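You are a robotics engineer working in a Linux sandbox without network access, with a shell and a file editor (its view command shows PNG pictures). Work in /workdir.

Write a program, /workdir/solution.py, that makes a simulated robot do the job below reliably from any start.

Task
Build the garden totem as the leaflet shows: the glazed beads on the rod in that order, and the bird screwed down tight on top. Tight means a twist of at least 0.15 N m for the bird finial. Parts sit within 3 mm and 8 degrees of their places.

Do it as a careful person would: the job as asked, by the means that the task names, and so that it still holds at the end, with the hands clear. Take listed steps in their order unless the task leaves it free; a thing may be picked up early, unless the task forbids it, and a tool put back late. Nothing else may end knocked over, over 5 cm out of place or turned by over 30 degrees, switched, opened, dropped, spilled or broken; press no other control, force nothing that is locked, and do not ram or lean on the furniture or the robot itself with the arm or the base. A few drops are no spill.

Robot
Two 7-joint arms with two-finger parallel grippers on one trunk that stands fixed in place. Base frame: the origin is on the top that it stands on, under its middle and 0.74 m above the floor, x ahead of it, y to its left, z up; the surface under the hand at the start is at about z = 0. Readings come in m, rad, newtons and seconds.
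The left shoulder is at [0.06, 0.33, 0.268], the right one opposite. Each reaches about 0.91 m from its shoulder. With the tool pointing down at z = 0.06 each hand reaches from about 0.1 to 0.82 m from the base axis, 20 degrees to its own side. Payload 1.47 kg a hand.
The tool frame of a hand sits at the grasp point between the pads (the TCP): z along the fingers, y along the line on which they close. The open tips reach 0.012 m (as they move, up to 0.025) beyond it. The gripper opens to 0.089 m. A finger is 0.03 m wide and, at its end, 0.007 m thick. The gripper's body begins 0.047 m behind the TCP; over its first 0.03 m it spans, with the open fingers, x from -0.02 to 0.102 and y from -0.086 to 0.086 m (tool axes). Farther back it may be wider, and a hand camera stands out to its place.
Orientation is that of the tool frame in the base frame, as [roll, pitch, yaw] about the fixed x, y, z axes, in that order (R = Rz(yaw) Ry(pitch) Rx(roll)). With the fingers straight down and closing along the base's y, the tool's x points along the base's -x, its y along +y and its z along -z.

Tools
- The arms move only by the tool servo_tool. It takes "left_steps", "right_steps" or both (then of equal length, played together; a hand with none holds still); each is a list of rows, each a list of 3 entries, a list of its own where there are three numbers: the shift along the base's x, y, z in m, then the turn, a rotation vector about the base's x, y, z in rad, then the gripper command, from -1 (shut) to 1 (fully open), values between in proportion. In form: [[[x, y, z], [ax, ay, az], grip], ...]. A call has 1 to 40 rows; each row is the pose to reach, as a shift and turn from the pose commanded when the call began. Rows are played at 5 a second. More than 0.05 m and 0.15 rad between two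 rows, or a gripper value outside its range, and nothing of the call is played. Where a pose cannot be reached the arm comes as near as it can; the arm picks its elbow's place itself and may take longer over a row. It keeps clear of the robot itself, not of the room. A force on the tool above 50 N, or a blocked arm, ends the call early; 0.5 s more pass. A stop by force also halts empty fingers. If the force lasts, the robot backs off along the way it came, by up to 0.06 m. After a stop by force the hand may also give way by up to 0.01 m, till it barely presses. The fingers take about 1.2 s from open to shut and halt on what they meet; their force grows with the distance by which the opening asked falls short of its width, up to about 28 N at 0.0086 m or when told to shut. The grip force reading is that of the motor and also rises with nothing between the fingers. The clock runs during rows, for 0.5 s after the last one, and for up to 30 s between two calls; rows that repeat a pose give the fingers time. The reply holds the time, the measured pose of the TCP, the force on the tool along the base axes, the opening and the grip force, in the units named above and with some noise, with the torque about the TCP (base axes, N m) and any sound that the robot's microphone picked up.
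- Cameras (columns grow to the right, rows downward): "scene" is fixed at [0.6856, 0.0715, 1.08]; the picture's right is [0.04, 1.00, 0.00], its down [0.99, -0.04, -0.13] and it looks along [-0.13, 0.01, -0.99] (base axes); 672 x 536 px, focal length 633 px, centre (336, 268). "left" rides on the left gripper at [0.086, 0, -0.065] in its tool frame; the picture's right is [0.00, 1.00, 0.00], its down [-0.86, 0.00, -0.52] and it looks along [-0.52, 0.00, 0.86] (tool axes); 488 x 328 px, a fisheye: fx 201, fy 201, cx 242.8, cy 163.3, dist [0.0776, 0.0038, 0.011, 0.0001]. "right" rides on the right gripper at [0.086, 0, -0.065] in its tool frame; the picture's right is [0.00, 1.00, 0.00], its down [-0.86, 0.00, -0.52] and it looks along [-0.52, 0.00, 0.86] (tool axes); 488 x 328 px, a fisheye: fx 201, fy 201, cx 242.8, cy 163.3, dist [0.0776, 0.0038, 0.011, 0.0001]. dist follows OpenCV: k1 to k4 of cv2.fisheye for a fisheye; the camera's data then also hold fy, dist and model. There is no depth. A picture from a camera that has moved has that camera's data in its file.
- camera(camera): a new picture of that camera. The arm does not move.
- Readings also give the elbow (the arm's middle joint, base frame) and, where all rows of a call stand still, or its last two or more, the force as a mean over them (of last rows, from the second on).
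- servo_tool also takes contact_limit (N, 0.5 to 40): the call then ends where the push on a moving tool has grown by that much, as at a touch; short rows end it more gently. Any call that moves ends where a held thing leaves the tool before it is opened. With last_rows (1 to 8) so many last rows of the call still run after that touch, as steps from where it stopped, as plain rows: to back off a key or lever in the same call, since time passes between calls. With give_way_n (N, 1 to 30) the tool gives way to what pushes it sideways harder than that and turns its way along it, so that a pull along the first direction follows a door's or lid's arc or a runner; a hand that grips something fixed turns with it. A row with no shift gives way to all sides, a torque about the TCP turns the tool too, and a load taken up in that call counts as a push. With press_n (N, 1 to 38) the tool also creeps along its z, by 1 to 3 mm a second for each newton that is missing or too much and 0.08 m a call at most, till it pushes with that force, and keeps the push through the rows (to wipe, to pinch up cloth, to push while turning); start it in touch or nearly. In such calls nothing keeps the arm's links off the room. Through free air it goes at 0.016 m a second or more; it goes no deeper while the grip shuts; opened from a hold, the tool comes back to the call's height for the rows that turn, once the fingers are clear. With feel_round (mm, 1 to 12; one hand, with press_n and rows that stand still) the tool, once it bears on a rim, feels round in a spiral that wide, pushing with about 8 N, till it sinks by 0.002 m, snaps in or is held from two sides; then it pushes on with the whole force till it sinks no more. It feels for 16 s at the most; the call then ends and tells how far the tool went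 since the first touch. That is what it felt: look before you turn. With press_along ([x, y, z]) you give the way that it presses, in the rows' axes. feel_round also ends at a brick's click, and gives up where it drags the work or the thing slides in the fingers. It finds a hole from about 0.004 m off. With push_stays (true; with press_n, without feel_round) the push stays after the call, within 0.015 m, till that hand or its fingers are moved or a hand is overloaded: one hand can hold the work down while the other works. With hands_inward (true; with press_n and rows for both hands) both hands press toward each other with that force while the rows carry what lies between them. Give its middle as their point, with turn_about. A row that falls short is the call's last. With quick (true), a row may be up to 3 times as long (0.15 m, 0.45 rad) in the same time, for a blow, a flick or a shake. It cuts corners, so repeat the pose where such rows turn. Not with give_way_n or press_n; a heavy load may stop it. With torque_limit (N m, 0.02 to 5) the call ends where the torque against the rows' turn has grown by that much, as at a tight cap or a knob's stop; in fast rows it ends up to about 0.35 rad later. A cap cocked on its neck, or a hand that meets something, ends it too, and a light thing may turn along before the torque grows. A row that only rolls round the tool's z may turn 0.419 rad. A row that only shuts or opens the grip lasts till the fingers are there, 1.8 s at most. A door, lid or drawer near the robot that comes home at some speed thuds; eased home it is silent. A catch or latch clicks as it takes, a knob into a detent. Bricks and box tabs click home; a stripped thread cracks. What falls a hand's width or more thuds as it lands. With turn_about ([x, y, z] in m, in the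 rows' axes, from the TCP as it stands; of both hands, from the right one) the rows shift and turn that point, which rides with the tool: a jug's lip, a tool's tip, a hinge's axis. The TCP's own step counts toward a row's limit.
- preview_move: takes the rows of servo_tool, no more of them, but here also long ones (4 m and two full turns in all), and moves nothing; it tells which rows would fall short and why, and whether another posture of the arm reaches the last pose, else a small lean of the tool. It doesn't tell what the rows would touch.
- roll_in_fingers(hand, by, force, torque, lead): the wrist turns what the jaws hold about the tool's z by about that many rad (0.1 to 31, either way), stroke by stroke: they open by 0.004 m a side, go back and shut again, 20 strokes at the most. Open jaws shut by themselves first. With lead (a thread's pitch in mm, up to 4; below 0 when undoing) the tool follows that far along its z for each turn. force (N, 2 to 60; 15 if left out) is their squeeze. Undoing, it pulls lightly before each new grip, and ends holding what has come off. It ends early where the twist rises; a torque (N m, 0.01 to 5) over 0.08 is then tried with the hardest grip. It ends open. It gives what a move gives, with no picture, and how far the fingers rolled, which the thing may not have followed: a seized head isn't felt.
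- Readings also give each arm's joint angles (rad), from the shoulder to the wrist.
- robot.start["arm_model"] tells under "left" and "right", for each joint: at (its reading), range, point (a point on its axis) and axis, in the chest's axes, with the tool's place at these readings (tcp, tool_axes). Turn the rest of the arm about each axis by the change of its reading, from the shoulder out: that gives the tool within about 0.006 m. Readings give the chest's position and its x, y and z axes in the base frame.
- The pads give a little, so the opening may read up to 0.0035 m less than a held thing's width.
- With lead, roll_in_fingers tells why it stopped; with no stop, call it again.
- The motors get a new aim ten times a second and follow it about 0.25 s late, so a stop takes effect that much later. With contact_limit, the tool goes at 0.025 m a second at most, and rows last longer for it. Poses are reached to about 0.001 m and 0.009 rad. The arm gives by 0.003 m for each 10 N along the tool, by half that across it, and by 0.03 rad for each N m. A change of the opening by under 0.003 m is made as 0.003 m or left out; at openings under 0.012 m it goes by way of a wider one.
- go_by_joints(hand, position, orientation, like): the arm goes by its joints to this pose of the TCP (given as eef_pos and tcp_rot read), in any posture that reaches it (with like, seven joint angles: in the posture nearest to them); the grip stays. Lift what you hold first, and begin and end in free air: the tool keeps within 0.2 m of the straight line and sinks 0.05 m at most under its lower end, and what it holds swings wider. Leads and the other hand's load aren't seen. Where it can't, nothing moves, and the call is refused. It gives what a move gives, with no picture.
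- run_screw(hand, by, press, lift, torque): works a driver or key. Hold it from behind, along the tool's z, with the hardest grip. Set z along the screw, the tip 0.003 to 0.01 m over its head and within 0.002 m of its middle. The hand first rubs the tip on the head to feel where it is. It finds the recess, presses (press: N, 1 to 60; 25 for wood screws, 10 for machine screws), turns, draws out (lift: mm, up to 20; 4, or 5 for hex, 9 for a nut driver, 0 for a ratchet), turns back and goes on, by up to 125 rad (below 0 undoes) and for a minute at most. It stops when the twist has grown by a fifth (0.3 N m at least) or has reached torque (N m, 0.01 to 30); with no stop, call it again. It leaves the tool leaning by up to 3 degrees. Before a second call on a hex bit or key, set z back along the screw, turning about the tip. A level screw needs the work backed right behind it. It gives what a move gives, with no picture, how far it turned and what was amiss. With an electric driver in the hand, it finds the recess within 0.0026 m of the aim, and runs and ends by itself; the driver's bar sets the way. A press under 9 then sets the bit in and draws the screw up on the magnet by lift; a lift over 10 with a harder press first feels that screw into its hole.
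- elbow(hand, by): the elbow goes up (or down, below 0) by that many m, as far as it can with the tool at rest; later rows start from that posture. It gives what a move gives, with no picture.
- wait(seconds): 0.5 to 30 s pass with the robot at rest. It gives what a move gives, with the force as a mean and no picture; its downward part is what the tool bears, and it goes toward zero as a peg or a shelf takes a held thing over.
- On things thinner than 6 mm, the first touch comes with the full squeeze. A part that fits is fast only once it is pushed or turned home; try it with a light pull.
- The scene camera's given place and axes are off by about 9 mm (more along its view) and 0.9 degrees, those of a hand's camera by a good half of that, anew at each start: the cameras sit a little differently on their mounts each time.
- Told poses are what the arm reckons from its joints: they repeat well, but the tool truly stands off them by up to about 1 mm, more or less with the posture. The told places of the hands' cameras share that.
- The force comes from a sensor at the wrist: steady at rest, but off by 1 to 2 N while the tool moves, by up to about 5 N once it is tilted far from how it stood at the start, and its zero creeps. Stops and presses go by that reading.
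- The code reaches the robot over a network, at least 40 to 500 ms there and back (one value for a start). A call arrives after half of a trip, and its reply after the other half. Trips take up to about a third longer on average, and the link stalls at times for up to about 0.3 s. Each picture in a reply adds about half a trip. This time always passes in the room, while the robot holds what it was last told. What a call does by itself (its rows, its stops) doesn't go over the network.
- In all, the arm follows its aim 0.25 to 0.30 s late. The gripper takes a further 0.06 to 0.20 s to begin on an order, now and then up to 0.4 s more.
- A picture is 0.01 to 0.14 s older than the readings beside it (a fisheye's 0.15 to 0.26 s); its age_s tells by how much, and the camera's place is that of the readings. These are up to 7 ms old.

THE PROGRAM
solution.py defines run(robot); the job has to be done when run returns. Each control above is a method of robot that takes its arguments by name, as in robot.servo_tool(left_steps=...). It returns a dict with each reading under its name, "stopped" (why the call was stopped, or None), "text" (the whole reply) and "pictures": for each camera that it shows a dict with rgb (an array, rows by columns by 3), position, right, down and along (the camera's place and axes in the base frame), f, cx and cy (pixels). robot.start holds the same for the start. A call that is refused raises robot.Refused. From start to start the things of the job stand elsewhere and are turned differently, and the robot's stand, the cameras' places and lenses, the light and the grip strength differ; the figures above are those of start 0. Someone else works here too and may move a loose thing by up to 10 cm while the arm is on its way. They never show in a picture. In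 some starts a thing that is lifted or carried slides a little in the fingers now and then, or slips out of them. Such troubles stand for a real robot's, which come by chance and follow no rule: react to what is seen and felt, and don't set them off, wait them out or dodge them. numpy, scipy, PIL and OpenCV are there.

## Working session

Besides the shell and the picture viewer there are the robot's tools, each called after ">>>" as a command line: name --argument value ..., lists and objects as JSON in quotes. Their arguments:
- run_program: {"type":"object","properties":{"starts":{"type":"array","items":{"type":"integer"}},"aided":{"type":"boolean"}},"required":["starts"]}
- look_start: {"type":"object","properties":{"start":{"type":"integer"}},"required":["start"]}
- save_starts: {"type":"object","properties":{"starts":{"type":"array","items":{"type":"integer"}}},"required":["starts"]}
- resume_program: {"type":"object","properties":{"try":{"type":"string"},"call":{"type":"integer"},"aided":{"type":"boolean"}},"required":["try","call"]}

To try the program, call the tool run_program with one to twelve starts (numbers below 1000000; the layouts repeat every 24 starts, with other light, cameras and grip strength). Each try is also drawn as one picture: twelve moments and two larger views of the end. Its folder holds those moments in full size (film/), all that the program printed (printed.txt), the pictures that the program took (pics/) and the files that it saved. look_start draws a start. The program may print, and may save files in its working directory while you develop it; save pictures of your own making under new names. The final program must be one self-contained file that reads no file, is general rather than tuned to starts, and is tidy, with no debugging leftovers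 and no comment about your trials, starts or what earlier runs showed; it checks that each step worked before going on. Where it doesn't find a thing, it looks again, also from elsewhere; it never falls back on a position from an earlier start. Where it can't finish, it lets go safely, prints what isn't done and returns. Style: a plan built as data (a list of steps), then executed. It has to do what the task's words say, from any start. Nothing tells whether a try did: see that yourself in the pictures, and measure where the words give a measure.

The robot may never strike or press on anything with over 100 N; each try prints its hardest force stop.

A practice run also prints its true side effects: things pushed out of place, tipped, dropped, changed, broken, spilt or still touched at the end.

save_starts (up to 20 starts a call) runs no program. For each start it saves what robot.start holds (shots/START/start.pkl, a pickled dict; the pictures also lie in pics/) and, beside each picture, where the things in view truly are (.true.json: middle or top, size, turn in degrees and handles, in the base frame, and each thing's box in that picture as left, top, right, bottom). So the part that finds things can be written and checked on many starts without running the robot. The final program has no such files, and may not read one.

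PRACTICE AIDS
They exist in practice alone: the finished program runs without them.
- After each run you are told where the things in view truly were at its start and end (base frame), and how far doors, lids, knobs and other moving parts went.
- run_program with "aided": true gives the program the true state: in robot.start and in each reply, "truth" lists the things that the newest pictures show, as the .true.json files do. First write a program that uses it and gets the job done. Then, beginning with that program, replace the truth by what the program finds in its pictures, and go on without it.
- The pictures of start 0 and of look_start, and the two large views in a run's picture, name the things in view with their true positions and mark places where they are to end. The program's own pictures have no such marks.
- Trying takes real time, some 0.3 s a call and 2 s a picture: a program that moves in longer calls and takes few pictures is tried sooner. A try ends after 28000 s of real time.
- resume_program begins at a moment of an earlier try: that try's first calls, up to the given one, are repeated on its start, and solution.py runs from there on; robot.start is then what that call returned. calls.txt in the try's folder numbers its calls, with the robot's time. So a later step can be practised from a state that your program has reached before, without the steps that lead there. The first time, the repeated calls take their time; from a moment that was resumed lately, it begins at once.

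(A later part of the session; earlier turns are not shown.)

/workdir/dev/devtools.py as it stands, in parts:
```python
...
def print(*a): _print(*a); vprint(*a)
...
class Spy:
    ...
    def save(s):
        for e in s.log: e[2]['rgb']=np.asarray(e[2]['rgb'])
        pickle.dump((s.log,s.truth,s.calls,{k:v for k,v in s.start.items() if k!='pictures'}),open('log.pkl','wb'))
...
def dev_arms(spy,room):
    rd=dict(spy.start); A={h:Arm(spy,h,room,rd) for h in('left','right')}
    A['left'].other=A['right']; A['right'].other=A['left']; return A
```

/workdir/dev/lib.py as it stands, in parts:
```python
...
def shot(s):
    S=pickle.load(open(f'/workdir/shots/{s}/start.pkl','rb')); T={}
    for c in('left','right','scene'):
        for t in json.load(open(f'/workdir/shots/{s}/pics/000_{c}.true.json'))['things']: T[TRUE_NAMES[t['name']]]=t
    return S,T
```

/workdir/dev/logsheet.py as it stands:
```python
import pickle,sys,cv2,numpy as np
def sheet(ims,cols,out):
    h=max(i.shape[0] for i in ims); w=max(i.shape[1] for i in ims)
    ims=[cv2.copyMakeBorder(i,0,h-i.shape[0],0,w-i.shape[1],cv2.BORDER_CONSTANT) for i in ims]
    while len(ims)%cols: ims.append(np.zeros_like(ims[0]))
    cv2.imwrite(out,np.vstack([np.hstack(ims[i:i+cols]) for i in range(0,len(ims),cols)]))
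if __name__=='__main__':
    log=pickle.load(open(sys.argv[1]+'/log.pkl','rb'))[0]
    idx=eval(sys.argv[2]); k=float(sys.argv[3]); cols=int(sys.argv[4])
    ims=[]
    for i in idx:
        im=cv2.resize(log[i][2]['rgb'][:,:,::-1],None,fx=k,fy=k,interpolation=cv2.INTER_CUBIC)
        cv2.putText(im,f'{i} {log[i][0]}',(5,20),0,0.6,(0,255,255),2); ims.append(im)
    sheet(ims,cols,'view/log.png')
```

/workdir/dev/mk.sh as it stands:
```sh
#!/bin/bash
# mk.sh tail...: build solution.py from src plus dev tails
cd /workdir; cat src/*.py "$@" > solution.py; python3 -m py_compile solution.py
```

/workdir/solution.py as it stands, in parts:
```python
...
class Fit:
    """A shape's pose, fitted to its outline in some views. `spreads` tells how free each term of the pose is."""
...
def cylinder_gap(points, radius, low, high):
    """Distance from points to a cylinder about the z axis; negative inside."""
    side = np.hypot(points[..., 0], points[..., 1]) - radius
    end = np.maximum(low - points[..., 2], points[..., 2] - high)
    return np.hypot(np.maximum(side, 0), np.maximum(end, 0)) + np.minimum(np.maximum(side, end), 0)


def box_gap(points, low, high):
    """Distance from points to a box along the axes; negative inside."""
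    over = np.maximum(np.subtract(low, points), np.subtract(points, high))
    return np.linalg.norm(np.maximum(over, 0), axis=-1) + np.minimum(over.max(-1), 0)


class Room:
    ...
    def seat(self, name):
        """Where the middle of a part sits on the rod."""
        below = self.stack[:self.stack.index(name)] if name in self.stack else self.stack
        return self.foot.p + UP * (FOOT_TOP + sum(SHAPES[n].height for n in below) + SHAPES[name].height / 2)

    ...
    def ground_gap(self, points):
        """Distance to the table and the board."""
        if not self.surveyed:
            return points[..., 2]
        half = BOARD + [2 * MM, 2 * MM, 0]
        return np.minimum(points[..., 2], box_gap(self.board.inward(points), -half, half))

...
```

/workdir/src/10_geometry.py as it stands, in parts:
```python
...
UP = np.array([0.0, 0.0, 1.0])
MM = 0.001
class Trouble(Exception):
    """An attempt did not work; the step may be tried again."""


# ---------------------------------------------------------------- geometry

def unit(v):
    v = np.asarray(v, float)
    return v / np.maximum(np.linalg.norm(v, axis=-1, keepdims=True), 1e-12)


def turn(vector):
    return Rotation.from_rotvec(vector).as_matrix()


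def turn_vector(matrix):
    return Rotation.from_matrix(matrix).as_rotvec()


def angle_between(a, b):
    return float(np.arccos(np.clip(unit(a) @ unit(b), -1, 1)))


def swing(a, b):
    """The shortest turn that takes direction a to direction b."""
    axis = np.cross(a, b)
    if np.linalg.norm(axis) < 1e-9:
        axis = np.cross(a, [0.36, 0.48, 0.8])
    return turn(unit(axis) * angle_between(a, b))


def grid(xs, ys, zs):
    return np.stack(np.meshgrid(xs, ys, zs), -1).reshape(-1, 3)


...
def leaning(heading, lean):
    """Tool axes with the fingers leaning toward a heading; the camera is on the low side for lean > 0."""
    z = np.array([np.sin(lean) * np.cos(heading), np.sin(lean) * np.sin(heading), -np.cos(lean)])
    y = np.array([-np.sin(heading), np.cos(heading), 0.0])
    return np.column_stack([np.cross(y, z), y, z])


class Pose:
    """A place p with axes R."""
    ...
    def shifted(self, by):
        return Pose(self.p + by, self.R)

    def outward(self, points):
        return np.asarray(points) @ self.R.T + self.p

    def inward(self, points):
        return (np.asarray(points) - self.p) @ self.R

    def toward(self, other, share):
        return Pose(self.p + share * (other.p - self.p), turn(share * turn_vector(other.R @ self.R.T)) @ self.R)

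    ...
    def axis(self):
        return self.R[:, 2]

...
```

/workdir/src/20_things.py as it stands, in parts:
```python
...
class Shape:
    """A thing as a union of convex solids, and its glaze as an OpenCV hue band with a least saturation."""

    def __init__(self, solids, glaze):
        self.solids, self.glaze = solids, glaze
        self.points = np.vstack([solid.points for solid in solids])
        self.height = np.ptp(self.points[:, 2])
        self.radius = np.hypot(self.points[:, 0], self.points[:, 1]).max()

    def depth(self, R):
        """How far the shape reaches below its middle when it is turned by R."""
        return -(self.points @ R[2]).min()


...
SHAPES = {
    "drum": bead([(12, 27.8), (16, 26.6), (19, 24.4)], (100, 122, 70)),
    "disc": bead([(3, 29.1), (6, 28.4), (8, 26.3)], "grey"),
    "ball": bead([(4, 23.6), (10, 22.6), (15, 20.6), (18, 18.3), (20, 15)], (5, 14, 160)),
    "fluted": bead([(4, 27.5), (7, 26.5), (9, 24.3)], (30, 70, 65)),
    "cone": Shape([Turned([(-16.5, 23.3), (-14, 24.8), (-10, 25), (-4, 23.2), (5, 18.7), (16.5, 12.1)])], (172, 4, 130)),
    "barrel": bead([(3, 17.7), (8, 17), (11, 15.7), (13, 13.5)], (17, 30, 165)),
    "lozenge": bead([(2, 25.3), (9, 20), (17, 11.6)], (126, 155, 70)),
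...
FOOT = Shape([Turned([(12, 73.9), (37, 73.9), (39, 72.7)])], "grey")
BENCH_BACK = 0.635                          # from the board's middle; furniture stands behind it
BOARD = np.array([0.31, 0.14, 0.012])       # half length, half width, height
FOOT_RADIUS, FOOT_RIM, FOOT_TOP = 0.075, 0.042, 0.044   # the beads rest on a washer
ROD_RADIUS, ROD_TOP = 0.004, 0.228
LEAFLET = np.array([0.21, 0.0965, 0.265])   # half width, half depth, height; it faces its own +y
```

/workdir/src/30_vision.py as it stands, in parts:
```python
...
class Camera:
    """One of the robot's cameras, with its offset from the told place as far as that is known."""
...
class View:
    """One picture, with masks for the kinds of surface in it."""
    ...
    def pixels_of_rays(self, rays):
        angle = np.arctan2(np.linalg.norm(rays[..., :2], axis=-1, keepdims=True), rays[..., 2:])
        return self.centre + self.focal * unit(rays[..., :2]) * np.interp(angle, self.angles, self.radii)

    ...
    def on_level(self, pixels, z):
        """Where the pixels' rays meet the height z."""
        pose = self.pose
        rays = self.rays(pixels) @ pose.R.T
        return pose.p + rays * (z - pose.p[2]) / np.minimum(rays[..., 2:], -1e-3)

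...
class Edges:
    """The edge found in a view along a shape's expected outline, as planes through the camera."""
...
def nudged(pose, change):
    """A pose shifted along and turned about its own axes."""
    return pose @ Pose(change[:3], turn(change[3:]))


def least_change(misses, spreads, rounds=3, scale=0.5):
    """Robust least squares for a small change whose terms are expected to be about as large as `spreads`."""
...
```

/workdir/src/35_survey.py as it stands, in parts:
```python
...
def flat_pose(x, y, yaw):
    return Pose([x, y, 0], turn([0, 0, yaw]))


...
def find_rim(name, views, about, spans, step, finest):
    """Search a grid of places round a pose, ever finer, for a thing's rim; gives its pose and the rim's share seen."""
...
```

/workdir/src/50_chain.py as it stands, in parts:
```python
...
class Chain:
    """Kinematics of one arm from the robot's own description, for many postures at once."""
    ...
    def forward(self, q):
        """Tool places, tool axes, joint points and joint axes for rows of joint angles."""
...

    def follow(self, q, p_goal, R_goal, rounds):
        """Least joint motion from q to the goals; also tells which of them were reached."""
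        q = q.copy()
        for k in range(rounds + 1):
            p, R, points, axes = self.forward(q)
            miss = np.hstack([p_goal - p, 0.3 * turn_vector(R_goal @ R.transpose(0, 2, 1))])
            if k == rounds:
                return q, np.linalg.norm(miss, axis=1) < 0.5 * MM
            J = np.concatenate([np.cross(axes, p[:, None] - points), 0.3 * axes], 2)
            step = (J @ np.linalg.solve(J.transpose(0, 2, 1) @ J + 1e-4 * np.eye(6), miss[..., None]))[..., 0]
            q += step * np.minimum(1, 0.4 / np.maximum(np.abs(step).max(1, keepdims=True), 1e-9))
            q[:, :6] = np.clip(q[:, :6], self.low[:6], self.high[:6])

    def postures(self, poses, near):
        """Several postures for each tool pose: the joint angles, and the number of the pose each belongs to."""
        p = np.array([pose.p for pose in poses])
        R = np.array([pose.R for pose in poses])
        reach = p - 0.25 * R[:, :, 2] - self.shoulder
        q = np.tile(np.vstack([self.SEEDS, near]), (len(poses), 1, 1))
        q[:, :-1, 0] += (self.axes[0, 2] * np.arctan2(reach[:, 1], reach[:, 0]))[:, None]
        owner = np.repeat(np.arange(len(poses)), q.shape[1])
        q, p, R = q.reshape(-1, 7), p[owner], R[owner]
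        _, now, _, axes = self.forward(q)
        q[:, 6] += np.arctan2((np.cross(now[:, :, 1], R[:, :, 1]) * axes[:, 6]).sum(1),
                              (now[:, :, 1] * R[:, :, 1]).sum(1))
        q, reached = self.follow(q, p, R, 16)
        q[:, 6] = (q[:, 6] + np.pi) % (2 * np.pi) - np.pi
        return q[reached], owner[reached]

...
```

```bash
cd /workdir && python3 - <<'EOF'
p='src/20_things.py'; s=open(p).read()
s=s.replace('''    def __init__(self, solids, glaze):
        self.solids, self.glaze = solids, glaze
        self.points = np.vstack([solid.points for solid in solids])
        self.height = np.ptp(self.points[:, 2])
        self.radius = np.hypot(self.points[:, 0], self.points[:, 1]).max()
''','''    def __init__(self, solids, glaze, waist=0.0):
        self.solids, self.glaze, self.waist = solids, glaze, waist
        self.points = np.vstack([solid.points for solid in solids])
        self.height = np.ptp(self.points[:, 2])
        self.radius = np.hypot(self.points[:, 0], self.points[:, 1]).max()
        self.bound = np.linalg.norm(self.points, axis=1).max()
''')
s=s.replace('''"""A thing as a union of convex solids, and its glaze as an OpenCV hue band with a least saturation."""''','''"""A thing as convex solids, its glaze (an OpenCV hue band and least saturation) and the height it is widest at."""''')
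s=s.replace('''(5, 18.7), (16.5, 12.1)])], (172, 4, 130)),''','''(5, 18.7), (16.5, 12.1)])],
                  (172, 4, 130), waist=-0.0105),''')
s=s.replace('''BENCH_BACK = 0.635                          # from the board's middle; furniture stands behind it
''','''BENCH = np.array([[-0.63, -0.635], [0.63, 0.185]])      # corners in the board's axes; furniture stands behind it
''')
s=s.replace('''BOARD = np.array([0.31, 0.14, 0.012])       # half''','''BOARD = np.array([0.31, 0.14, 0.012])                   # half''')
s=s.replace('''LEAFLET = np.array([0.21, 0.0965, 0.265])   # half width, half depth, height; it faces its own +y''','''LEAFLET = np.array([0.21, 0.0965, 0.265])               # half width, half depth, height; it faces its own +y
PARTS_TOP = 0.055                                       # loose parts lie below this height''')
open(p,'w').write(s)
EOF
cat > src/40_room.py <<'EOF'


# ---------------------------------------------------------------- what is where

def cylinder_gap(points, radius, low, high):
    """Distance from points to a cylinder about the z axis; negative inside."""
    side = np.hypot(points[..., 0], points[..., 1]) - radius
    end = np.maximum(low - points[..., 2], points[..., 2] - high)
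    return np.hypot(np.maximum(side, 0), np.maximum(end, 0)) + np.minimum(np.maximum(side, end), 0)


def box_gap(points, low, high):
    """Distance from points to a box along the axes; negative inside."""
    over = np.maximum(np.subtract(low, points), np.subtract(points, high))
    return np.linalg.norm(np.maximum(over, 0), axis=-1) + np.minimum(over.max(-1), 0)


class Room:
    """The places of all things. The board's y axis points to the bench's front edge."""

    def __init__(self):
        self.board = self.foot = self.leaflet = None
        self.back = -BENCH[0, 1]
        self.leaflet_doubt = 0.02
        self.loose = {}
        self.stack = []

    def seat(self, name):
        """Where the middle of a part sits on the rod."""
        below = self.stack[:self.stack.index(name)] if name in self.stack else self.stack
        return self.foot.p + UP * (FOOT_TOP + sum(SHAPES[n].height for n in below) + SHAPES[name].height / 2)

    def support(self, p, reach):
        """Height of the surface round a point, or None where the board's edge lies within reach of it."""
        outside = (np.abs(self.board.inward(p)[:2]) - BOARD[:2]).max()
        return None if abs(outside) < reach else 0.0 if outside > 0 else BOARD[2]

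    def on_bench(self, p):
        return box_gap(self.board.inward(p)[..., :2], *BENCH) < 0.02

    def ground_gap(self, points):
        """Distance to the table and the board."""
        half = BOARD + [2 * MM, 2 * MM, 0]
        return np.minimum(points[..., 2], box_gap(self.board.inward(points), -half, half))

    def totem_gap(self, points):
        local = points - self.foot.p
        gap = np.minimum(cylinder_gap(local, FOOT_RADIUS, 0, FOOT_RIM), cylinder_gap(local, ROD_RADIUS, 0, ROD_TOP))
        for name in self.stack:
            shape, middle = SHAPES[name], self.seat(name)[2]
            gap = np.minimum(gap, cylinder_gap(local, shape.radius, middle - shape.height / 2, middle + shape.height / 2))
        return gap

    def leaflet_gap(self, points):
        u, v, w = np.moveaxis(self.leaflet.inward(points), -1, 0)
        face = unit([LEAFLET[2], 2 * LEAFLET[1]])
        slope = np.maximum((v - LEAFLET[1]) * face[0] + w * face[1], 0)
        return np.maximum(box_gap(np.stack([u, v, w], -1), -LEAFLET, LEAFLET), slope)

    def furniture_gap(self, points):
        """Distance to the leaflet and to what stands behind the bench."""
        return np.minimum(self.leaflet_gap(points) - self.leaflet_doubt, self.board.inward(points)[..., 1] + self.back)

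    def parts_gap(self, points, skip=None):
        """Distance to the loose parts, less an allowance for how well they are known."""
        gap = np.ones(points.shape[:-1])
        for name, pose in self.loose.items():
            if name != skip:
                shape, local = SHAPES[name], pose.inward(points)
                gap = np.minimum(gap, cylinder_gap(local, shape.radius, -shape.height / 2, shape.height / 2) - 3 * MM)
        return gap

    def hidden(self, eyes, target, clearance=0.0):
        """From which places the leaflet or the totem is in the way of a look at the target."""
        line = target + np.linspace(0, 1, 60)[:, None] * (np.asarray(eyes)[..., None, :] - target)
        return np.minimum(self.leaflet_gap(line), self.totem_gap(line)).min(-1) <= clearance
EOF
python3 - <<'EOF'
p='/workdir/src/50_chain.py'; s=open(p).read()
s=s.replace('''    def follow(self, q, p_goal, R_goal, rounds):
        """Least joint motion from q to the goals; also tells which of them were reached."""
''','''    def follow(self, q, p_goal, R_goal, rounds, turret=(-np.pi, np.pi)):
        """Least joint motion from q to the goals, the first joint within `turret`; also tells which were reached."""
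''')
s=s.replace('''            q[:, :6] = np.clip(q[:, :6], self.low[:6], self.high[:6])
''','''            q[:, :6] = np.clip(q[:, :6], self.low[:6], self.high[:6])
            q[:, 0] = np.clip(q[:, 0], *turret)
''')
s=s.replace('''            step = (J @''','''            J[(q[:, 0] <= turret[0]) | (q[:, 0] >= turret[1]), 0] = 0
            step = (J @''')
s=s.replace("def postures(self, poses, near):","def postures(self, poses, near, turret):")
s=s.replace("self.follow(q, p, R, 16)","self.follow(q, p, R, 16, turret)")
open(p,'w').write(s)
EOF
cat > src/60_arm.py <<'EOF'


# ---------------------------------------------------------------- one arm

OPEN = 0.0888
PAD = 0.015              # half width of a finger
TRAVEL_ROOM = 0.02
EYE, GAZE = np.array([0.086, 0, -0.065]), unit([-0.517, 0, 0.856])      # the hand camera, in tool axes


def finger_tip(gap):
    """How far the finger tips reach beyond the TCP at an opening."""
    return np.sqrt(0.055 ** 2 - (gap / 2 - 0.009) ** 2) - 0.030


def finger_points(gap):
    """Points on both fingers, in tool axes."""
    tip, across = finger_tip(gap), [-PAD, 0.0, PAD]
    one = np.vstack([grid(across, [0, 0.007], [0]), grid(across[::2], [0, 0.008], [-0.014]),
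                     grid(across[::2], [0, 0.014], [-0.024]), grid(across[::2], [0.02], [-0.04]),
                     grid(across, [0.034], [-0.058])]) + [0, gap / 2, tip]
    return np.vstack([one, one * [1, -1, 1]])


def palm_gap(points):
    """Distance from points in tool axes to the hand's body and camera."""
    return np.minimum.reduce([box_gap(points, [-0.02, -0.07, -0.1], [0.02, 0.07, -0.047]),
                              box_gap(points, [0.02, -0.02, -0.1], [0.118, 0.02, -0.052]),
                              box_gap(points, [-0.0375, -0.04, -0.3], [0.0375, 0.04, -0.1])])


HAND_POINTS = np.vstack([grid([-0.02, 0.02], [-0.05, -0.025, 0, 0.025, 0.05], [-0.047, -0.077]),
                         grid([-0.02, 0.02], [-0.07, 0.07], [-0.075]),
                         grid([-0.0375, 0.0375], [-0.02, 0, 0.02], [-0.105, -0.15]),
                         grid([0.05], [-0.02, 0.02], [-0.075]),
                         grid([0.074, 0.106], [-0.023, 0, 0.023], [-0.048]),
                         grid([0.123], [-0.023, 0, 0.023], [-0.085])])
# Balls that cover the links: from joint point, to joint point, share of the way, offset to the side, radius.
LINK_BALLS = np.array([(0, 2, 0.0, 0.068, 0.058), (0, 2, 0.2, 0.068, 0.058), (0, 2, 0.4, 0.05, 0.06),
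                       (0, 2, 0.45, 0, 0.06), (0, 2, 0.7, 0, 0.07), (3, 4, 0.0, 0, 0.115), (3, 4, 0.25, 0, 0.11),
                       (3, 4, 0.5, 0, 0.085), (3, 4, 0.75, 0, 0.09), (3, 4, 1.0, 0, 0.085), (5, 6, 0.5, 0, 0.07),
                       (5, 6, 1.0, 0, 0.05)])
POST_RADIUS, COLUMN_RADIUS = 0.08, 0.068


class Arm:
    """Motion of one arm, with checks of its way against the room and the robot itself."""

    def __init__(self, robot, name, room, readings):
        self.robot, self.name, self.room, self.readings = robot, name, room, readings
        self.chain = Chain(robot.start["arm_model"][name], np.array(robot.start["chest position"]))
        self.camera = Camera(robot, name)
        self.other = None
        self.grip = 1.0
        self.load = self.held = None        # the name of the part in the fingers, and its pose in tool axes
        self.parking = None
        self.random = np.random.default_rng(0)

    def reading(self, key):
        return np.array(self.readings[f"{self.name}_{key}"])

    @property
    def q(self):
        return self.reading("joint angles")

    @property
    def pose(self):
        return Pose(self.reading("eef_pos"), Rotation.from_euler("xyz", self.reading("tcp_rot")).as_matrix())

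    @property
    def gap(self):
        return float(self.reading("finger_gap"))

    def call(self, tool, **arguments):
        try:
            reply = getattr(self.robot, tool)(**arguments)
        except self.robot.Refused as refusal:
            raise Trouble(f"{tool} was refused: {refusal}")
        self.readings.update(reply)
        return reply

    # ---- checking postures and ways

    def balls(self, q):
        """Tool places and axes, and the middles of the link balls."""
        p, R, points, axes = self.chain.forward(q)
        a, b = points[:, LINK_BALLS[:, 0].astype(int)], points[:, LINK_BALLS[:, 1].astype(int)]
        side = axes[:, 1, None] * self.chain.axes[0, 2]
        return p, R, a + LINK_BALLS[:, 2, None] * (b - a) + LINK_BALLS[:, 3, None] * side

    def column_gap(self, points):
        return cylinder_gap(points - self.chain.shoulder * [1, 1, 0], COLUMN_RADIUS, 0, 0.32)

    def body_gap(self, points):
        """Distance to the robot's post and the other arm."""
        p, R, balls = self.other.balls(self.other.q[None])
        centres = np.vstack([balls[0], Pose(p[0], R[0]).outward([[0, 0, -0.04], [0.06, 0, -0.09]])])
        radii = np.r_[LINK_BALLS[:, 4], 0.09, 0.06]
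        gap = (np.linalg.norm(points[..., None, :] - centres, axis=-1) - radii).min(-1)
        return np.minimum.reduce([gap, cylinder_gap(points, POST_RADIUS, 0, 1), self.other.column_gap(points)])

    def link_room(self, q):
        """Least distance of the links from everything else."""
        balls, room, radii = self.balls(q)[2], self.room, LINK_BALLS[:, 4]
        gap = np.minimum.reduce([balls[..., 2] - PARTS_TOP + 0.02, room.totem_gap(balls), room.furniture_gap(balls),
                                 self.body_gap(balls) + 0.02]) - radii
        return np.minimum(gap.min(1), (self.column_gap(balls[:, -3:]) - radii[-3:] + 0.02).min(1))

    def hand_room(self, p, R, gaps, skip=None):
        """Least distance of the hand from the ground and totem, and from everything else."""
        local = np.vstack([HAND_POINTS] + [finger_points(gap) for gap in gaps])
        points, room = p[:, None] + local @ R.transpose(0, 2, 1), self.room
        others = np.minimum.reduce([room.parts_gap(points, skip), room.furniture_gap(points), self.column_gap(points)])
        return np.minimum(room.ground_gap(points), room.totem_gap(points)).min(1), others.min(1)

    def free_room(self, q):
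        """Least distance of the whole arm, with what it holds, from everything else and from the layer of parts."""
        p, R, _ = self.balls(q)
        room, local = self.room, np.vstack([HAND_POINTS, finger_points(self.gap)])
        points = p[:, None] + local @ R.transpose(0, 2, 1)
        rod = room.foot.p + np.arange(0.06, ROD_TOP, 0.02)[:, None] * UP
        hand = p[:, None] + np.array([[0, 0, -0.03], [0.06, 0, -0.09]]) @ R.transpose(0, 2, 1)
        gaps = [points[..., 2] - PARTS_TOP, room.totem_gap(points), room.furniture_gap(points), self.column_gap(points),
                palm_gap((rod - p[:, None]) @ R), self.body_gap(hand) - 0.07, room.totem_gap(p[:, None]) - self.gap / 2]
        if self.load:
            held = (p + R @ self.held.p)[:, None]
            gaps += [gap - SHAPES[self.load].bound
                     for gap in (held[..., 2] - PARTS_TOP, room.totem_gap(held), room.furniture_gap(held))]
        return np.minimum.reduce([self.link_room(q)] + [gap.min(1) for gap in gaps])

    def turret_range(self):
        """How far the first joint can turn either way before the shoulder comes near the furniture."""
        turns = np.linspace(self.chain.low[0], self.chain.high[0], 120)
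        q = np.tile(self.q, (len(turns) + 1, 1))
        q[1:, 0] = turns
        gap = self.room.furniture_gap(self.balls(q)[2][:, 0]) - LINK_BALLS[0, 4]
        blocked = turns[gap[1:] < min(1.3 * TRAVEL_ROOM, gap[0])]
        return (blocked[blocked < q[0, 0]].max(initial=turns[0]) + 0.05,
                blocked[blocked > q[0, 0]].min(initial=turns[-1]) - 0.05)

    def best_postures(self, ways):
        """For each way (a list of tool poses joined by straight lines) the best first posture and its cost."""
        costs, postures = np.full(len(ways), np.inf), np.zeros((len(ways), 7))
        if not ways:
            return costs, postures
        first, owner = self.chain.postures([way[0] for way in ways], self.q, self.turret_range())
        if not len(first):
            return costs, postures
        q, good = first, np.ones(len(first), bool)
        spare, room, moved = self.chain.spare(q), self.link_room(q), np.zeros(len(q))
        good &= room > 0.5 * TRAVEL_ROOM
        for k in range(1, len(ways[0])):
            for share in (0.33, 0.67, 1.0):
                poses = [way[k - 1].toward(way[k], share) for way in ways]
                after, reached = self.chain.follow(q, np.array([pose.p for pose in poses])[owner],
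                                                   np.array([pose.R for pose in poses])[owner], 4)
                moved += np.abs(after - q).max(1)
                q, good = after, good & reached
                spare, room = np.minimum(spare, self.chain.spare(q)), np.minimum(room, self.link_room(q))
        cost = (0.15 * np.linalg.norm(first - self.q, axis=1) + 0.6 * moved
                + 4 * np.maximum(0.5 - spare, 0) + 25 * np.maximum(0.05 - room, 0))
        cost[~good | (spare < 0.1) | (room < 0.005)] = np.inf
        for k in np.argsort(-cost):
            costs[owner[k]], postures[owner[k]] = cost[k], first[k]
        return costs, postures

    def legs_clear(self, starts, ends, ease):
        """Which moves by joints stay clear, and close enough to the straight line for the robot to accept them."""
        share = np.linspace(0, 1, 24)
        q = starts[:, None] + share[:, None] * (ends - starts)[:, None]
        p = self.chain.forward(q.reshape(-1, 7))[0].reshape(len(q), -1, 3)
        line = p[:, :1] + share[:, None] * (p[:, -1:] - p[:, :1])
        good = (np.linalg.norm(p - line, axis=-1).max(1) < 0.17)
        good &= p[..., 2].min(1) > np.minimum(p[:, 0, 2], p[:, -1, 2]) - 0.04
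        if good.any():
            room = self.free_room(q[good].reshape(-1, 7)).reshape(good.sum(), -1)
            gone = np.linalg.norm(p[good][:, :, None] - ease[0], axis=-1)
            good[good] = (room >= np.minimum(TRAVEL_ROOM, (ease[1] + 0.15 * gone).min(-1))).all(1)
        return good

    def stopovers(self, ends, count):
        """Free postures scattered about the way between two postures, mostly higher up."""
        random = self.random
        share = np.clip(random.uniform(-0.25, 1.25, (count, 1)), 0, 1)
        scatter = random.uniform(0, 1, (count, 1))
        q = ends[0] + share * (ends[1] - ends[0]) + scatter * random.normal(0, 0.4, (count, 7))
        q = np.clip(q, self.chain.low + 0.15, self.chain.high - 0.15)
        first, last = self.chain.forward(ends)[0]
        p = first + share * (last - first) + scatter * random.normal(0, 0.12, (count, 3)) * [1, 1, 0]
        p[:, 2] += random.uniform(0, 1, count) * np.maximum(0.45 - p[:, 2], 0.08)
        q, reached = self.chain.follow(q, p, self.chain.forward(q)[1], 10, self.turret_range())
        q = q[reached & (self.chain.spare(q) > 0.1)]
        return q[self.free_room(q) > 1.2 * TRAVEL_ROOM]

    def route(self, goal):
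        """Postures that lead from the present one to the goal through free air, if there are any."""
        ends = np.array([self.q, goal])
        ease = self.chain.forward(ends)[0], self.free_room(ends) - 4 * MM
        if self.legs_clear(ends[:1], ends[1:], ease)[0]:
            return [goal]
        for count in (60, 250):
            nodes = np.vstack([ends, self.stopovers(ends, count)])
            lengths = 1 + np.linalg.norm(nodes[:, None] - nodes, axis=-1) ** 1.3
            lengths[0, 1] = lengths[1, 0] = np.inf
            clear = np.zeros(lengths.shape, bool)
            for _ in range(count):
                way, before = [0], dijkstra(lengths, indices=1, return_predecessors=True)[1]
                while before[way[-1]] >= 0:
                    way.append(before[way[-1]])
                if way[-1] != 1:
                    break
                a, b = np.array(way[:-1]), np.array(way[1:])
                a, b = a[~clear[a, b]], b[~clear[a, b]]
                clear[a, b] = clear[b, a] = good = self.legs_clear(nodes[a], nodes[b], ease)
                if good.all():
                    return list(nodes[way[1:]])
                lengths[a[~good], b[~good]] = lengths[b[~good], a[~good]] = np.inf
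        return None

    # ---- moving

    def travel(self, postures, costs):
        """Go by joints to the cheapest of some postures that there is a way to; tells which one it was."""
        for k in np.argsort(costs)[:min(4, np.isfinite(costs).sum())]:
            route = self.route(postures[k])
            for q in route or []:
                p, R, _, _ = self.chain.forward(q[None])
                reply = self.call("go_by_joints", hand=self.name, position=p[0].tolist(),
                                  orientation=Rotation.from_matrix(R[0]).as_euler("xyz").tolist(), like=q.tolist())
                if reply["stopped"]:
                    raise Trouble(f"the {self.name} arm was stopped on its way: {reply['stopped']}")
            if route:
                return k
        raise OutOfReach(f"the {self.name} arm finds no clear way")

    def begin(self, ways, extra_costs=0.0):
        """Go to the beginning of the best of some ways; gives that way."""
        costs, postures = self.best_postures(ways)
        return ways[self.travel(postures, costs + extra_costs)]

    def park(self):
        """Go where the arm is out of the other's way and off the parts."""
        if self.parking is None:
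            around = self.chain.shoulder * [1, 1, 0] + 0.38 * UP
            poses = [Pose(around + radius * out, leaning(np.arctan2(out[1], out[0]) + heading, 0))
                     for out in CIRCLE for radius in (0.3, 0.4) for heading in (-0.8, 0.8, -2.2, 2.2)]
            costs, postures = self.best_postures([[pose] for pose in poses])
            off_board = box_gap(self.room.board.inward([pose.p for pose in poses]), -BOARD - UP, BOARD + UP)
            costs += 12 * np.maximum(0.36 - off_board, 0) + 40 * np.maximum(0.04 - self.free_room(postures), 0)
            self.parking = postures[self.travel(postures, costs)]
        elif np.abs(self.q - self.parking).max() > 0.3:
            self.travel([self.parking], [0.0])

    def play(self, rows, **limits):
        """Play rows of servo_tool; tells why the call was stopped, if it was."""
        return self.call("servo_tool", **{f"{self.name}_steps": rows}, **limits)["stopped"]

    def slide(self, *poses, step=0.025, rest=2, **limits):
        """Move the tool in straight lines through the poses."""
        start = last = self.pose
        rows = []
        for pose in poses:
            count = max(np.linalg.norm(pose.p - last.p) / step,
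                        np.linalg.norm(turn_vector(pose.R @ last.R.T)) / 0.12, 1)
            for share in np.linspace(0, 1, int(np.ceil(count - 1e-6)) + 1)[1:]:
                between = last.toward(pose, share)
                rows.append([(between.p - start.p).tolist(), turn_vector(between.R @ start.R.T).tolist(), self.grip])
            last = pose
        return self.play(rows + rows[-1:] * rest, **limits)

    def shift(self, by, **options):
        return self.slide(self.pose.shifted(by), **options)

    def settle(self, pose):
        """Bring the tool to a pose as closely as the arm can."""
        for _ in range(3):
            if np.linalg.norm((pose.p - self.pose.p)[:2]) > 0.35 * MM or abs(pose.p[2] - self.pose.p[2]) > MM:
                self.slide(pose)

    def rest(self, rows=2):
        self.play([[[0, 0, 0], [0, 0, 0], self.grip]] * rows)

    def set_gap(self, gap):
        self.grip = float(np.clip(2 * gap / OPEN - 1, -1, 1))
        self.rest(3)

    def view(self):
        """A picture from the hand's camera, once the arm has come to rest."""
        self.rest()
        return self.camera.view()
EOF
python3 - <<'EOF'
p='/workdir/src/10_geometry.py'; s=open(p).read()
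s=s.replace('''    """An attempt did not work; the step may be tried again."""
''','''    """An attempt did not work; the step may be tried again."""


class OutOfReach(Trouble):
    """An arm has no posture or no clear way for what is asked; nothing has moved."""
''')
open(p,'w').write(s)
EOF
```

```text
(no output)
```

```bash
cd /workdir && cat > src/37_parts.py <<'EOF'


# ---------------------------------------------------------------- finding the parts in pictures

def sightings(view, name, room):
    """Patches with a part's glaze and about its size: where each lies, and how well it suits."""
    shape, eye = SHAPES[name], view.pose.p
    mask = view.mask("white" if shape.glaze == "grey" else shape.glaze)
    mask = cv2.morphologyEx(mask, cv2.MORPH_OPEN, np.ones((3, 3), np.uint8))
    found = []
    for contour in cv2.findContours(mask, cv2.RETR_LIST, cv2.CHAIN_APPROX_NONE)[0]:
        if len(contour) < 20 or cv2.contourArea(contour, oriented=True) > 0:
            continue
        rays = view.rays(contour[:, 0].astype(float))
        frame = swing(UP, rays.mean(0))
        rays = rays @ frame
        flat = (rays[:, :2] / np.maximum(rays[:, 2:], 0.1)).astype(np.float32)
        middle, sides, _ = cv2.minAreaRect(flat)
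        place = view.on_level(view.pixels_of_rays(frame @ np.r_[middle, 1]), 0.027)
        distance = np.linalg.norm(place - eye)
        length, width = (np.sort(sides)[::-1] + 1 / view.focal[0]) * distance
        fill = cv2.contourArea(flat) / max(sides[0] * sides[1], 1e-9)
        size = length / (shape.radius + shape.bound)
        if (0.65 < size < 1.35 and width > 0.45 * max(length, shape.height) and fill > 0.4
                and room.on_bench(place) and not room.hidden(eye, place)):
            found.append((place, fill * (1.2 - 2 * abs(size - 1)) / (0.5 + distance)))
    return found


def likely_places(name, views, room):
    """Where a part may lie by the views, the likeliest place first."""
    left, places = [s for view in views for s in sightings(view, name, room)], []
    while left:
        points, scores = (np.array(column) for column in zip(*left))
        near = np.linalg.norm(points[:, None] - points, axis=-1) < 0.035
        group = near[np.argmax(near @ scores)]
        places.append(np.average(points[group], axis=0, weights=scores[group] ** 3))
        left = [sighting for sighting, taken in zip(left, group) if not taken]
    return places


def crossing(name, views, about, room):
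    """Where the sight lines to a part cross, near an expected place."""
    weights, pulls = 0.003 * np.eye(3), 0.003 * about
    for view in views:
        places = [place for place, _ in sightings(view, name, room) if np.linalg.norm(place - about) < 0.04]
        if places:
            line = unit(places[0] - view.pose.p)
            across = np.eye(3) - np.outer(line, line)
            weights, pulls = weights + across, pulls + across @ places[0]
    return np.linalg.solve(weights, pulls)


def resting_turns(name):
    """The ways a part may have come to rest, roughly."""
    headings = turn(np.arange(12)[:, None] * np.pi / 6 * UP)
    if name == "bird":
        return [heading @ turn([roll, 0, 0]) for heading in headings for roll in (-np.pi / 2, 0, np.pi / 2)]
    turns = [np.eye(3)] + list(headings[::2] @ turn([0.4, 0, 0]))
    if name == "cone":
        return turns + list(headings @ turn([2.0, 0, 0])) + [turn([np.pi, 0, 0])]
    return turns + list(headings[:6] @ turn([np.pi / 2, 0, 0]))


def standing_fit(name, views, place, room, searches=(8, 4, 2.5)):
    """The fit of a bead that stands on the table or the board."""
    shape = SHAPES[name]
    level = room.support(place, 0.0) + shape.height / 2
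    return Fit(shape, Pose([*place[:2], level]), views, [0.01, 0.01, 0.0005, 0, 0, 0], searches)


def resting_fit(name, views, about, room):
    """The best fit of a loose part near a place, however it lies."""
    shape, place = SHAPES[name], crossing(name, views, about, room)
    spreads = [0.01, 0.01, 0.01, 0.3, 0.3, 0.3 if name == "bird" else 0]
    rough = [Fit(shape, Pose(place, R), views, spreads, (9, 5)) for R in resting_turns(name)]
    rough.sort(key=lambda fit: -fit.quality)
    best = max((Fit(shape, fit.pose, views, spreads, (5, 3, 2.5)) for fit in rough[:3]), key=lambda fit: fit.quality)
    if name != "bird":
        standing = standing_fit(name, views, best.pose.p, room)
        level_ground = room.support(best.pose.p, shape.radius) is not None
        if standing.quality > (0.85 if level_ground and abs(best.pose.axis[2]) > 0.8 else 0.97) * best.quality:
            return standing
    return best


def fit_mount(camera, views, marks, searches):
    """Fit a camera's mount together with the places of marks (shape and pose pairs); gives the marks anew."""
    def changed(change):
        shifts = np.c_[change[6:].reshape(-1, 2), np.zeros(len(marks))]
        return nudged(camera.mount, change[:6]), [(s, pose.shifted(by)) for (s, pose), by in zip(marks, shifts)]

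    def misses(change):
        mount, moved = changed(change)
        drift = np.r_[mount.p, turn_vector(mount.R)] / spreads[:6]
        return np.concatenate([0.3 * drift] + [e.misses(*mark, mount) for mark, row in zip(moved, edges) for e in row])

    spreads = np.array([0.005, 0.005, 0.008, 0.01, 0.01, 0.01] + [0.01] * 2 * len(marks))
    for search in searches:
        edges = [[Edges(view, shape, pose, search) for view in views] for shape, pose in marks]
        edges = [[e for e in row if len(e.normals) > 0.3 * e.expected] for row in edges]
        camera.mount, marks = changed(least_change(misses, spreads, scale=search / 5))
    return marks
EOF
cat > src/70_scout.py <<'EOF'


# ---------------------------------------------------------------- looking about

class Scout:
    """Keeps the room's places true to what the cameras show."""

    def __init__(self, robot, room, arms):
        self.robot, self.room, self.arms = robot, room, arms
        self.scene = Camera(robot, "scene")

    def arms_for(self, place):
        """Both arms, the one that is better placed for a point first."""
        return sorted(self.arms, key=lambda arm: abs(np.linalg.norm((place - arm.chain.shoulder)[:2]) - 0.42))

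    def look(self, arm, target, distance, slant, unlike=()):
        """A picture of a target, about `slant` off the plumb line, from another side than the views in `unlike`."""
        arm.other.park()
        lean = slant - angle_between(GAZE, UP)
        choices = [(heading, more) for heading in np.arange(16) * np.pi / 8 for more in (-0.5, -0.25, 0, 0.2)]
        turns = np.array([leaning(heading, lean + more) for heading, more in choices])
        eyes = target - distance * turns @ GAZE
        costs, postures = arm.best_postures([[Pose(eye - R @ EYE, R)] for eye, R in zip(eyes, turns)])
        costs += 2 * np.abs(np.array(choices)[:, 1])
        if np.linalg.norm((target - self.room.foot.p)[:2]) > FOOT_RADIUS:
            costs += 4 * self.room.hidden(eyes, target + 0.01 * UP, 0.0) + self.room.hidden(eyes, target, 0.02)
        for view in unlike:
            costs += 5 * np.maximum(unit(eyes - target) @ unit(view.pose.p - target) - 0.5, 0)
        costs[arm.free_room(postures) < TRAVEL_ROOM] = np.inf
        arm.travel(postures, costs)
        return arm.view()

    def find_bench(self):
        """Find the board, the leaflet and the foot roughly. The robot stands on the bench's deep side."""
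        room, cameras = self.room, [self.scene] + [arm.camera for arm in self.arms]
        views = [View(self.robot.start["pictures"][camera.name], camera) for camera in cameras]
        for again in range(3):
            if again:
                for arm in self.arms:
                    arm.shift(0.06 * UP)
                views += [camera.view() for camera in cameras]
            board, board_seen = find_rim("board", views, flat_pose(0.5, 0, 0), (0.25, 0.35, np.pi / 2), 0.035, 0.012)
            room.board = board @ flat_pose(0, 0, np.pi * (board.inward([0, 0, 0])[1] > 0))
            room.leaflet, leaflet_seen = find_rim("leaflet", views, room.board @ flat_pose(0, -0.3, 0),
                                                  (0.15, 0.08, 0.3), 0.02, 0.012)
            if self.find_foot(views) and board_seen > 0.6 and leaflet_seen > 0.3:
                break
        else:
            raise Trouble("the board, the foot or the leaflet is not to be seen")
        room.back = max(-BENCH[0, 1], *(0.085 - room.board.inward(arm.chain.shoulder)[1] for arm in self.arms))
        self.note_parts(views)
        for arm in self.arms:
            if arm.pose.p[2] < 0.3:
                arm.shift((0.3 - arm.pose.p[2]) * UP)

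    def find_foot(self, views):
        foot, seen = find_rim("foot", views, self.room.board, (0.25, 0.12, 0), 0.02, 0.012)
        if seen > 0.4:
            self.room.foot = Pose(foot.p)
        return seen > 0.4

    def note_parts(self, views, skip=None):
        """Note the loose parts that the views show at new places."""
        taken = self.room.stack + [arm.load for arm in self.arms] + [skip]
        for name in (name for name in SHAPES if name not in taken):
            places, known = likely_places(name, views, self.room), self.room.loose.get(name)
            if places and (known is None or np.linalg.norm((places - known.p)[:, :2], axis=1).min() > 0.025):
                self.room.loose[name] = Pose(places[0])

    def calibrate(self, arm):
        """Learn where a hand's camera truly sits, from looks at the foot and the beads round it."""
        room, views = self.room, []
        for distance, slant in ((0.36, 0.55), (0.24, 0.8), (0.42, 0.3), (0.22, 0.9), (0.3, 0.7)):
            try:
                views.append(self.look(arm, room.foot.p + 0.04 * UP, distance, slant, views))
            except OutOfReach:
                continue
        if len(views) < 3 or not self.find_foot(views):
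            raise Trouble(f"the {arm.name} camera gets too few looks at the foot")
        marks = fit_mount(arm.camera, views, [(FOOT, room.foot)], (16, 10, 6, 4))
        room.foot = marks[0][1]
        self.note_parts(views)
        for name in (name for name in room.loose if name != "bird"):
            fit = standing_fit(name, views, crossing(name, views, room.loose[name].p, room), room)
            if fit.quality > 0.4 and room.support(fit.pose.p, fit.shape.radius) is not None:
                marks.append((fit.shape, fit.pose))
        room.foot = fit_mount(arm.camera, views, marks, (4, 3, 2.5))[0][1]
        if Fit(FOOT, room.foot, views, [MM, MM, 0, 0, 0, 0], (2.5,)).quality < 0.5:
            raise Trouble(f"the {arm.name} camera's pictures do not agree")
        arm.calibration_views = views
EOF
cat > dev/tail_cal.py <<'EOF'
def run(robot):
    spy=Spy(robot); room=Room(); arms=list(dev_arms(spy,room).values()); sc=Scout(spy,room,arms); T=spy.truth
    try:
        sc.find_bench()
        for a in sorted(arms,key=lambda a:np.linalg.norm(a.pose.p-room.foot.p)): a.park()
        spy.tag='scene'; sc.note_parts([sc.scene.view()])
        for a in arms:
            spy.tag='cal'; t=time.process_time(); sc.calibrate(a); m=a.camera.mount
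            print(a.name,(m.p*1e3).round(1),np.degrees(turn_vector(m.R)).round(2),'foot',((room.foot.p[:2]-T['foot']['centre'][:2])*1e3).round(1),'cpu %.0f'%(time.process_time()-t))
        print({n:((p.p-T[n]['centre'])[:2]*1e3).round().tolist() for n,p in room.loose.items() if n in T})
        for n in sorted(room.loose,key=lambda n:sc.arms_for(room.loose[n].p)[0].name):
            if n=='lozenge': continue
            spy.tag=n; P=room.loose[n].p; a=sc.arms_for(P)[0]; vs=[]
            try:
                for k in range(2): vs.append(sc.look(a,P,.19,.85,vs))
            except Trouble as e: print(n,e)
    finally: spy.save()
EOF
dev/mk.sh dev/devtools.py dev/tail_cal.py
cat > dev/fake.py <<'EOF'
# a kinematic stand-in for the robot: checks planning without the simulator
class Fake:
    class Refused(Exception): pass
    def __init__(s,S):
        s.start=S; s.rd={k:v for k,v in S.items() if k not in('pictures',)}; s.n=0; s.ch={h:Chain(S['arm_model'][h],np.array(S['chest position'])) for h in('left','right')}; s.legs=0
    def setq(s,h,q):
        p,R,_,_=s.ch[h].forward(np.array(q)[None]); s.rd[h+'_joint angles']=list(q); s.rd[h+'_eef_pos']=p[0]; s.rd[h+'_tcp_rot']=Rotation.from_matrix(R[0]).as_euler('xyz')
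    def go_by_joints(s,hand,position,orientation,like):
        s.setq(hand,like); s.legs+=1; return dict(s.rd,stopped=None)
    def servo_tool(s,**k):
        h='left' if 'left_steps' in k else 'right'; q=np.array(s.rd[h+'_joint angles'])[None]; p,R,_,_=s.ch[h].forward(q)
        assert len(k[h+'_steps'])<=40
        for d,r,g in k[h+'_steps']: q,ok=s.ch[h].follow(q,p+d,turn(r)@R,6)
        s.setq(h,q[0]); s.rd[h+'_finger_gap']=(g+1)/2*OPEN; return dict(s.rd,stopped=None)
def true_room(T):
    room=Room(); B=flat_pose(*T['board']['centre'][:2],np.radians(T['board']['yaw']))
    room.board=B@flat_pose(0,0,np.pi*(B.inward([0,0,0])[1]>0)); room.foot=Pose(T['foot']['centre'][:2]+[0])
    room.leaflet=flat_pose(*T['leaflet']['centre'][:2],np.radians(T['leaflet']['yaw']+180)) if 'leaflet' in T else flat_pose(.16,.055,-np.pi/2)
    for n in SHAPES:
        if n in T: room.loose[n]=Pose(T[n]['centre'])
    room.back=max(.635,*(.085-room.board.inward([.06,y,0])[1] for y in(.33,-.33)))
    return room
def fake_arms(S,room):
    r=Fake(S); rd=dict(r.rd); A=[Arm(r,h,room,rd) for h in('left','right')]; A[0].other,A[1].other=A[1],A[0]; return r,A
EOF
cat > dev/t_plan0.py <<'EOF'
exec(open('/workdir/dev/lib.py').read()); exec(open('/workdir/dev/fake.py').read())
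class V:
    def __init__(s,a): s.pose=a.pose@Pose(EYE)
Arm.view=lambda a:V(a)
for s in eval(sys.argv[1]):
    S,T=shot(s); room=true_room(T); r,A=fake_arms(S,room); sc=Scout(r,room,A); t=time.time()
    for a in A:
        if a.pose.p[2]<.3: a.shift((.3-a.pose.p[2])*UP)
    out=[]
    try:
        for a in sorted(A,key=lambda a:np.linalg.norm(a.pose.p-room.foot.p)): a.park()
        print(s,'park',[room.board.inward(a.pose.p)[:2] for a in A],[np.array(a.turret_range()) for a in A],r.legs)
        for a in A:
            vs=[]
            for d,sl in((0.36, 0.55), (0.24, 0.8), (0.42, 0.3), (0.22, 0.9), (0.3, 0.7)):
                try: vs.append(sc.look(a,room.foot.p+.04*UP,d,sl,vs)); e=vs[-1].pose.p-room.foot.p-.04*UP; out.append('%d/%d'%(np.degrees(np.arctan2(e[1],e[0])),np.degrees(angle_between(e,UP))))
                except OutOfReach: out.append('--')
            out.append('|')
        room.leaflet_doubt=.008
        for n,P in room.loose.items():
            a=sc.arms_for(P.p)[0]; vs=[]
            try:
                for k in range(2): vs.append(sc.look(a,P.p,.19,.85,vs))
                out.append('%s %d'%(n[:3],np.degrees(angle_between(vs[0].pose.p-P.p,vs[1].pose.p-P.p))))
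            except OutOfReach: out.append(n+' FAIL%d'%len(vs))
    except Trouble as e: print('TROUBLE',e)
    print('   ',' '.join(out),'legs',r.legs,'t %.0f'%(time.time()-t))
EOF
python3 dev/t_plan0.py "[0,5,7,8,13,20,26]"
```

```text
0 park [array([-0.64, -0.19]), array([ 0.76, -0.5 ])] [array([1.41, 3.  ]), array([-3.,  3.])] 5
    -135/31 45/45 -89/17 134/51 135/51 | 180/31 -22/45 90/28 -89/63 67/40 | dru 97 dis 64 bal 67 flu 64 con 64 bar 97 loz 64 bir 75 legs 60 t 4
5 park [array([-0.72, -0.11]), array([ 0.5 , -0.11])] [array([0.79, 3.  ]), array([0.95, 3.  ])] 2
    -157/31 67/45 -67/17 134/63 67/51 | -180/31 67/45 -45/28 -90/63 157/51 | dru 87 dis 64 bal 64 flu 64 con 97 bar 64 loz 64 bir 64 legs 45 t 2
7 park [array([ 0.02, -0.24]), array([ 0.62, -0.05])] [array([0.85, 3.  ]), array([0.64, 3.  ])] 2
    67/31 -67/45 179/28 -135/63 22/40 | -67/31 -135/57 112/17 -22/51 -135/51 | dru 97 dis 77 bal 64 flu 94 con 64 bar 77 loz 64 bir 64 legs 44 t 2
8 park [array([-0.02, -0.53]), array([0.28, 0.51])] [array([-1.77,  1.77]), array([-3.,  3.])] 2
    157/31 45/45 -90/17 -157/63 67/51 | -- -- -- -- -- | drum FAIL0 disc FAIL0 ball FAIL0 fluted FAIL0 cone FAIL0 bar 33 loz 64 bird FAIL0 legs 18 t 16
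13 park [array([-0.3 ,  0.51]), array([-0.11, -0.46])] [array([-3.,  3.]), array([-1.77,  1.77])] 3
    89/31 -22/45 -135/28 -89/63 67/51 | 157/31 -44/45 -67/28 -135/63 157/40 | dru 54 dis 77 bal 64 flu 64 con 64 barrel FAIL0 lozenge FAIL0 bir 64 legs 43 t 12
TROUBLE the right arm finds no clear way
     legs 0 t 5
26 park [array([-0.4 ,  0.51]), array([-0.21, -0.46])] [array([-3.,  3.]), array([-1.77,  1.77])] 3
    134/31 22/45 -89/28 -157/63 -67/40 | -90/31 157/45 67/2 -157/63 -67/51 | drum FAIL0 disc FAIL0 ball FAIL0 fluted FAIL0 cone FAIL0 barrel FAIL0 bir 64 legs 28 t 13
```

```bash
cd /workdir && cat dev/links.py dev/balls.txt; python3 - <<'EOF'
import pickle
for r in('012_start8','012_start20','012_start18'):
    print([ (i,e[0],e[1]) for i,e in enumerate(pickle.load(open(f'/workdir/runs/{r}/log.pkl','rb'))[0])])
EOF
```

```text
exec(open('/workdir/dev/lib.py').read())
# a, b, share, axis joint, offset, radius
B=np.array(eval(open('dev/balls.txt').read()))
ims=[]
for run,i in eval(sys.argv[1]):
    L=pickle.load(open(f'runs/{run}/log.pkl','rb')); log,S=L[0],L[3]
    tag,c,p,r,T=log[i]; v=View(p,[Pose([0,0,0])]); k=1.5 if c!='scene' else 1.1
    im=cv2.resize(v.rgb[:,:,::-1],None,fx=k,fy=k,interpolation=cv2.INTER_CUBIC)
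    for h in('left','right'):
        ch=Chain(S['arm_model'][h],np.array(S['chest position'])); q=np.array(r[h+'_joint angles'])
        _,_,pts,ax=ch.forward(q[None]); pts,ax=pts[0],ax[0]*ch.axes[0,2]
        if not ims: print(h,q,ch.axes[0],pts)
        for a,b,s,j,o,rad in B:
            C=pts[int(a)]+s*(pts[int(b)]-pts[int(a)])+o*ax[int(j)]*float(sys.argv[2] if h=='left' else sys.argv[3])
            d=v.pose.inward(C)
            if d[2]<.05 or np.linalg.norm(d)<rad*1.5: continue
            F=swing(UP,unit(d)); al=np.arcsin(rad/np.linalg.norm(d)); t=np.linspace(0,6.3,50)
            px=v.pixels_of_rays(np.c_[np.sin(al)*np.cos(t),np.sin(al)*np.sin(t),np.full(50,np.cos(al))]@F.T)
            cv2.polylines(im,[(px*k).astype('i4')],True,(0,0,255) if o else (255,0,0),1)
    ims.append(im)
sheet(ims,3,'view/log.png')
[(0,2,0,1,0,.06),(0,2,0,1,.068,.058),(0,2,.2,1,.068,.058),(0,2,.4,1,.05,.06),(0,2,.45,1,0,.06),(0,2,.7,1,0,.05),(0,2,.9,1,-.01,.055),
(3,4,0,3,0,.055),(3,4,0,3,-.065,.055),(3,4,.2,3,-.06,.065),(3,4,.38,3,-.02,.065),(3,4,.55,3,0,.058),(3,4,.7,3,0,.055),(3,4,.85,5,.04,.055),(3,4,1,5,.045,.05),(5,6,0,5,-.02,.05),(5,6,.55,5,0,.058),(5,6,1,5,0,.045)]
[(0, '', 'scene'), (1, '', 'right'), (2, '', 'left'), (3, 'around', 'right'), (4, 'around', 'right'), (5, 'around', 'right'), (6, 'around', 'right'), (7, 'around', 'right'), (8, 'around', 'right'), (9, 'around', 'right'), (10, 'around', 'right'), (11, 'around', 'right'), (12, 'around', 'right')]
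[(0, '', 'scene'), (1, '', 'right'), (2, '', 'left'), (3, 'around', 'left'), (4, 'around', 'left'), (5, 'around', 'left'), (6, 'around', 'left'), (7, 'around', 'left'), (8, 'around', 'left'), (9, 'around', 'left'), (10, 'around', 'left'), (11, 'around', 'left'), (12, 'around', 'left')]
[(0, '', 'scene'), (1, '', 'right'), (2, '', 'left'), (3, 'around', 'left'), (4, 'around', 'left'), (5, 'around', 'left'), (6, 'around', 'left'), (7, 'around', 'left'), (8, 'around', 'left'), (9, 'around', 'left'), (10, 'around', 'left')]
```

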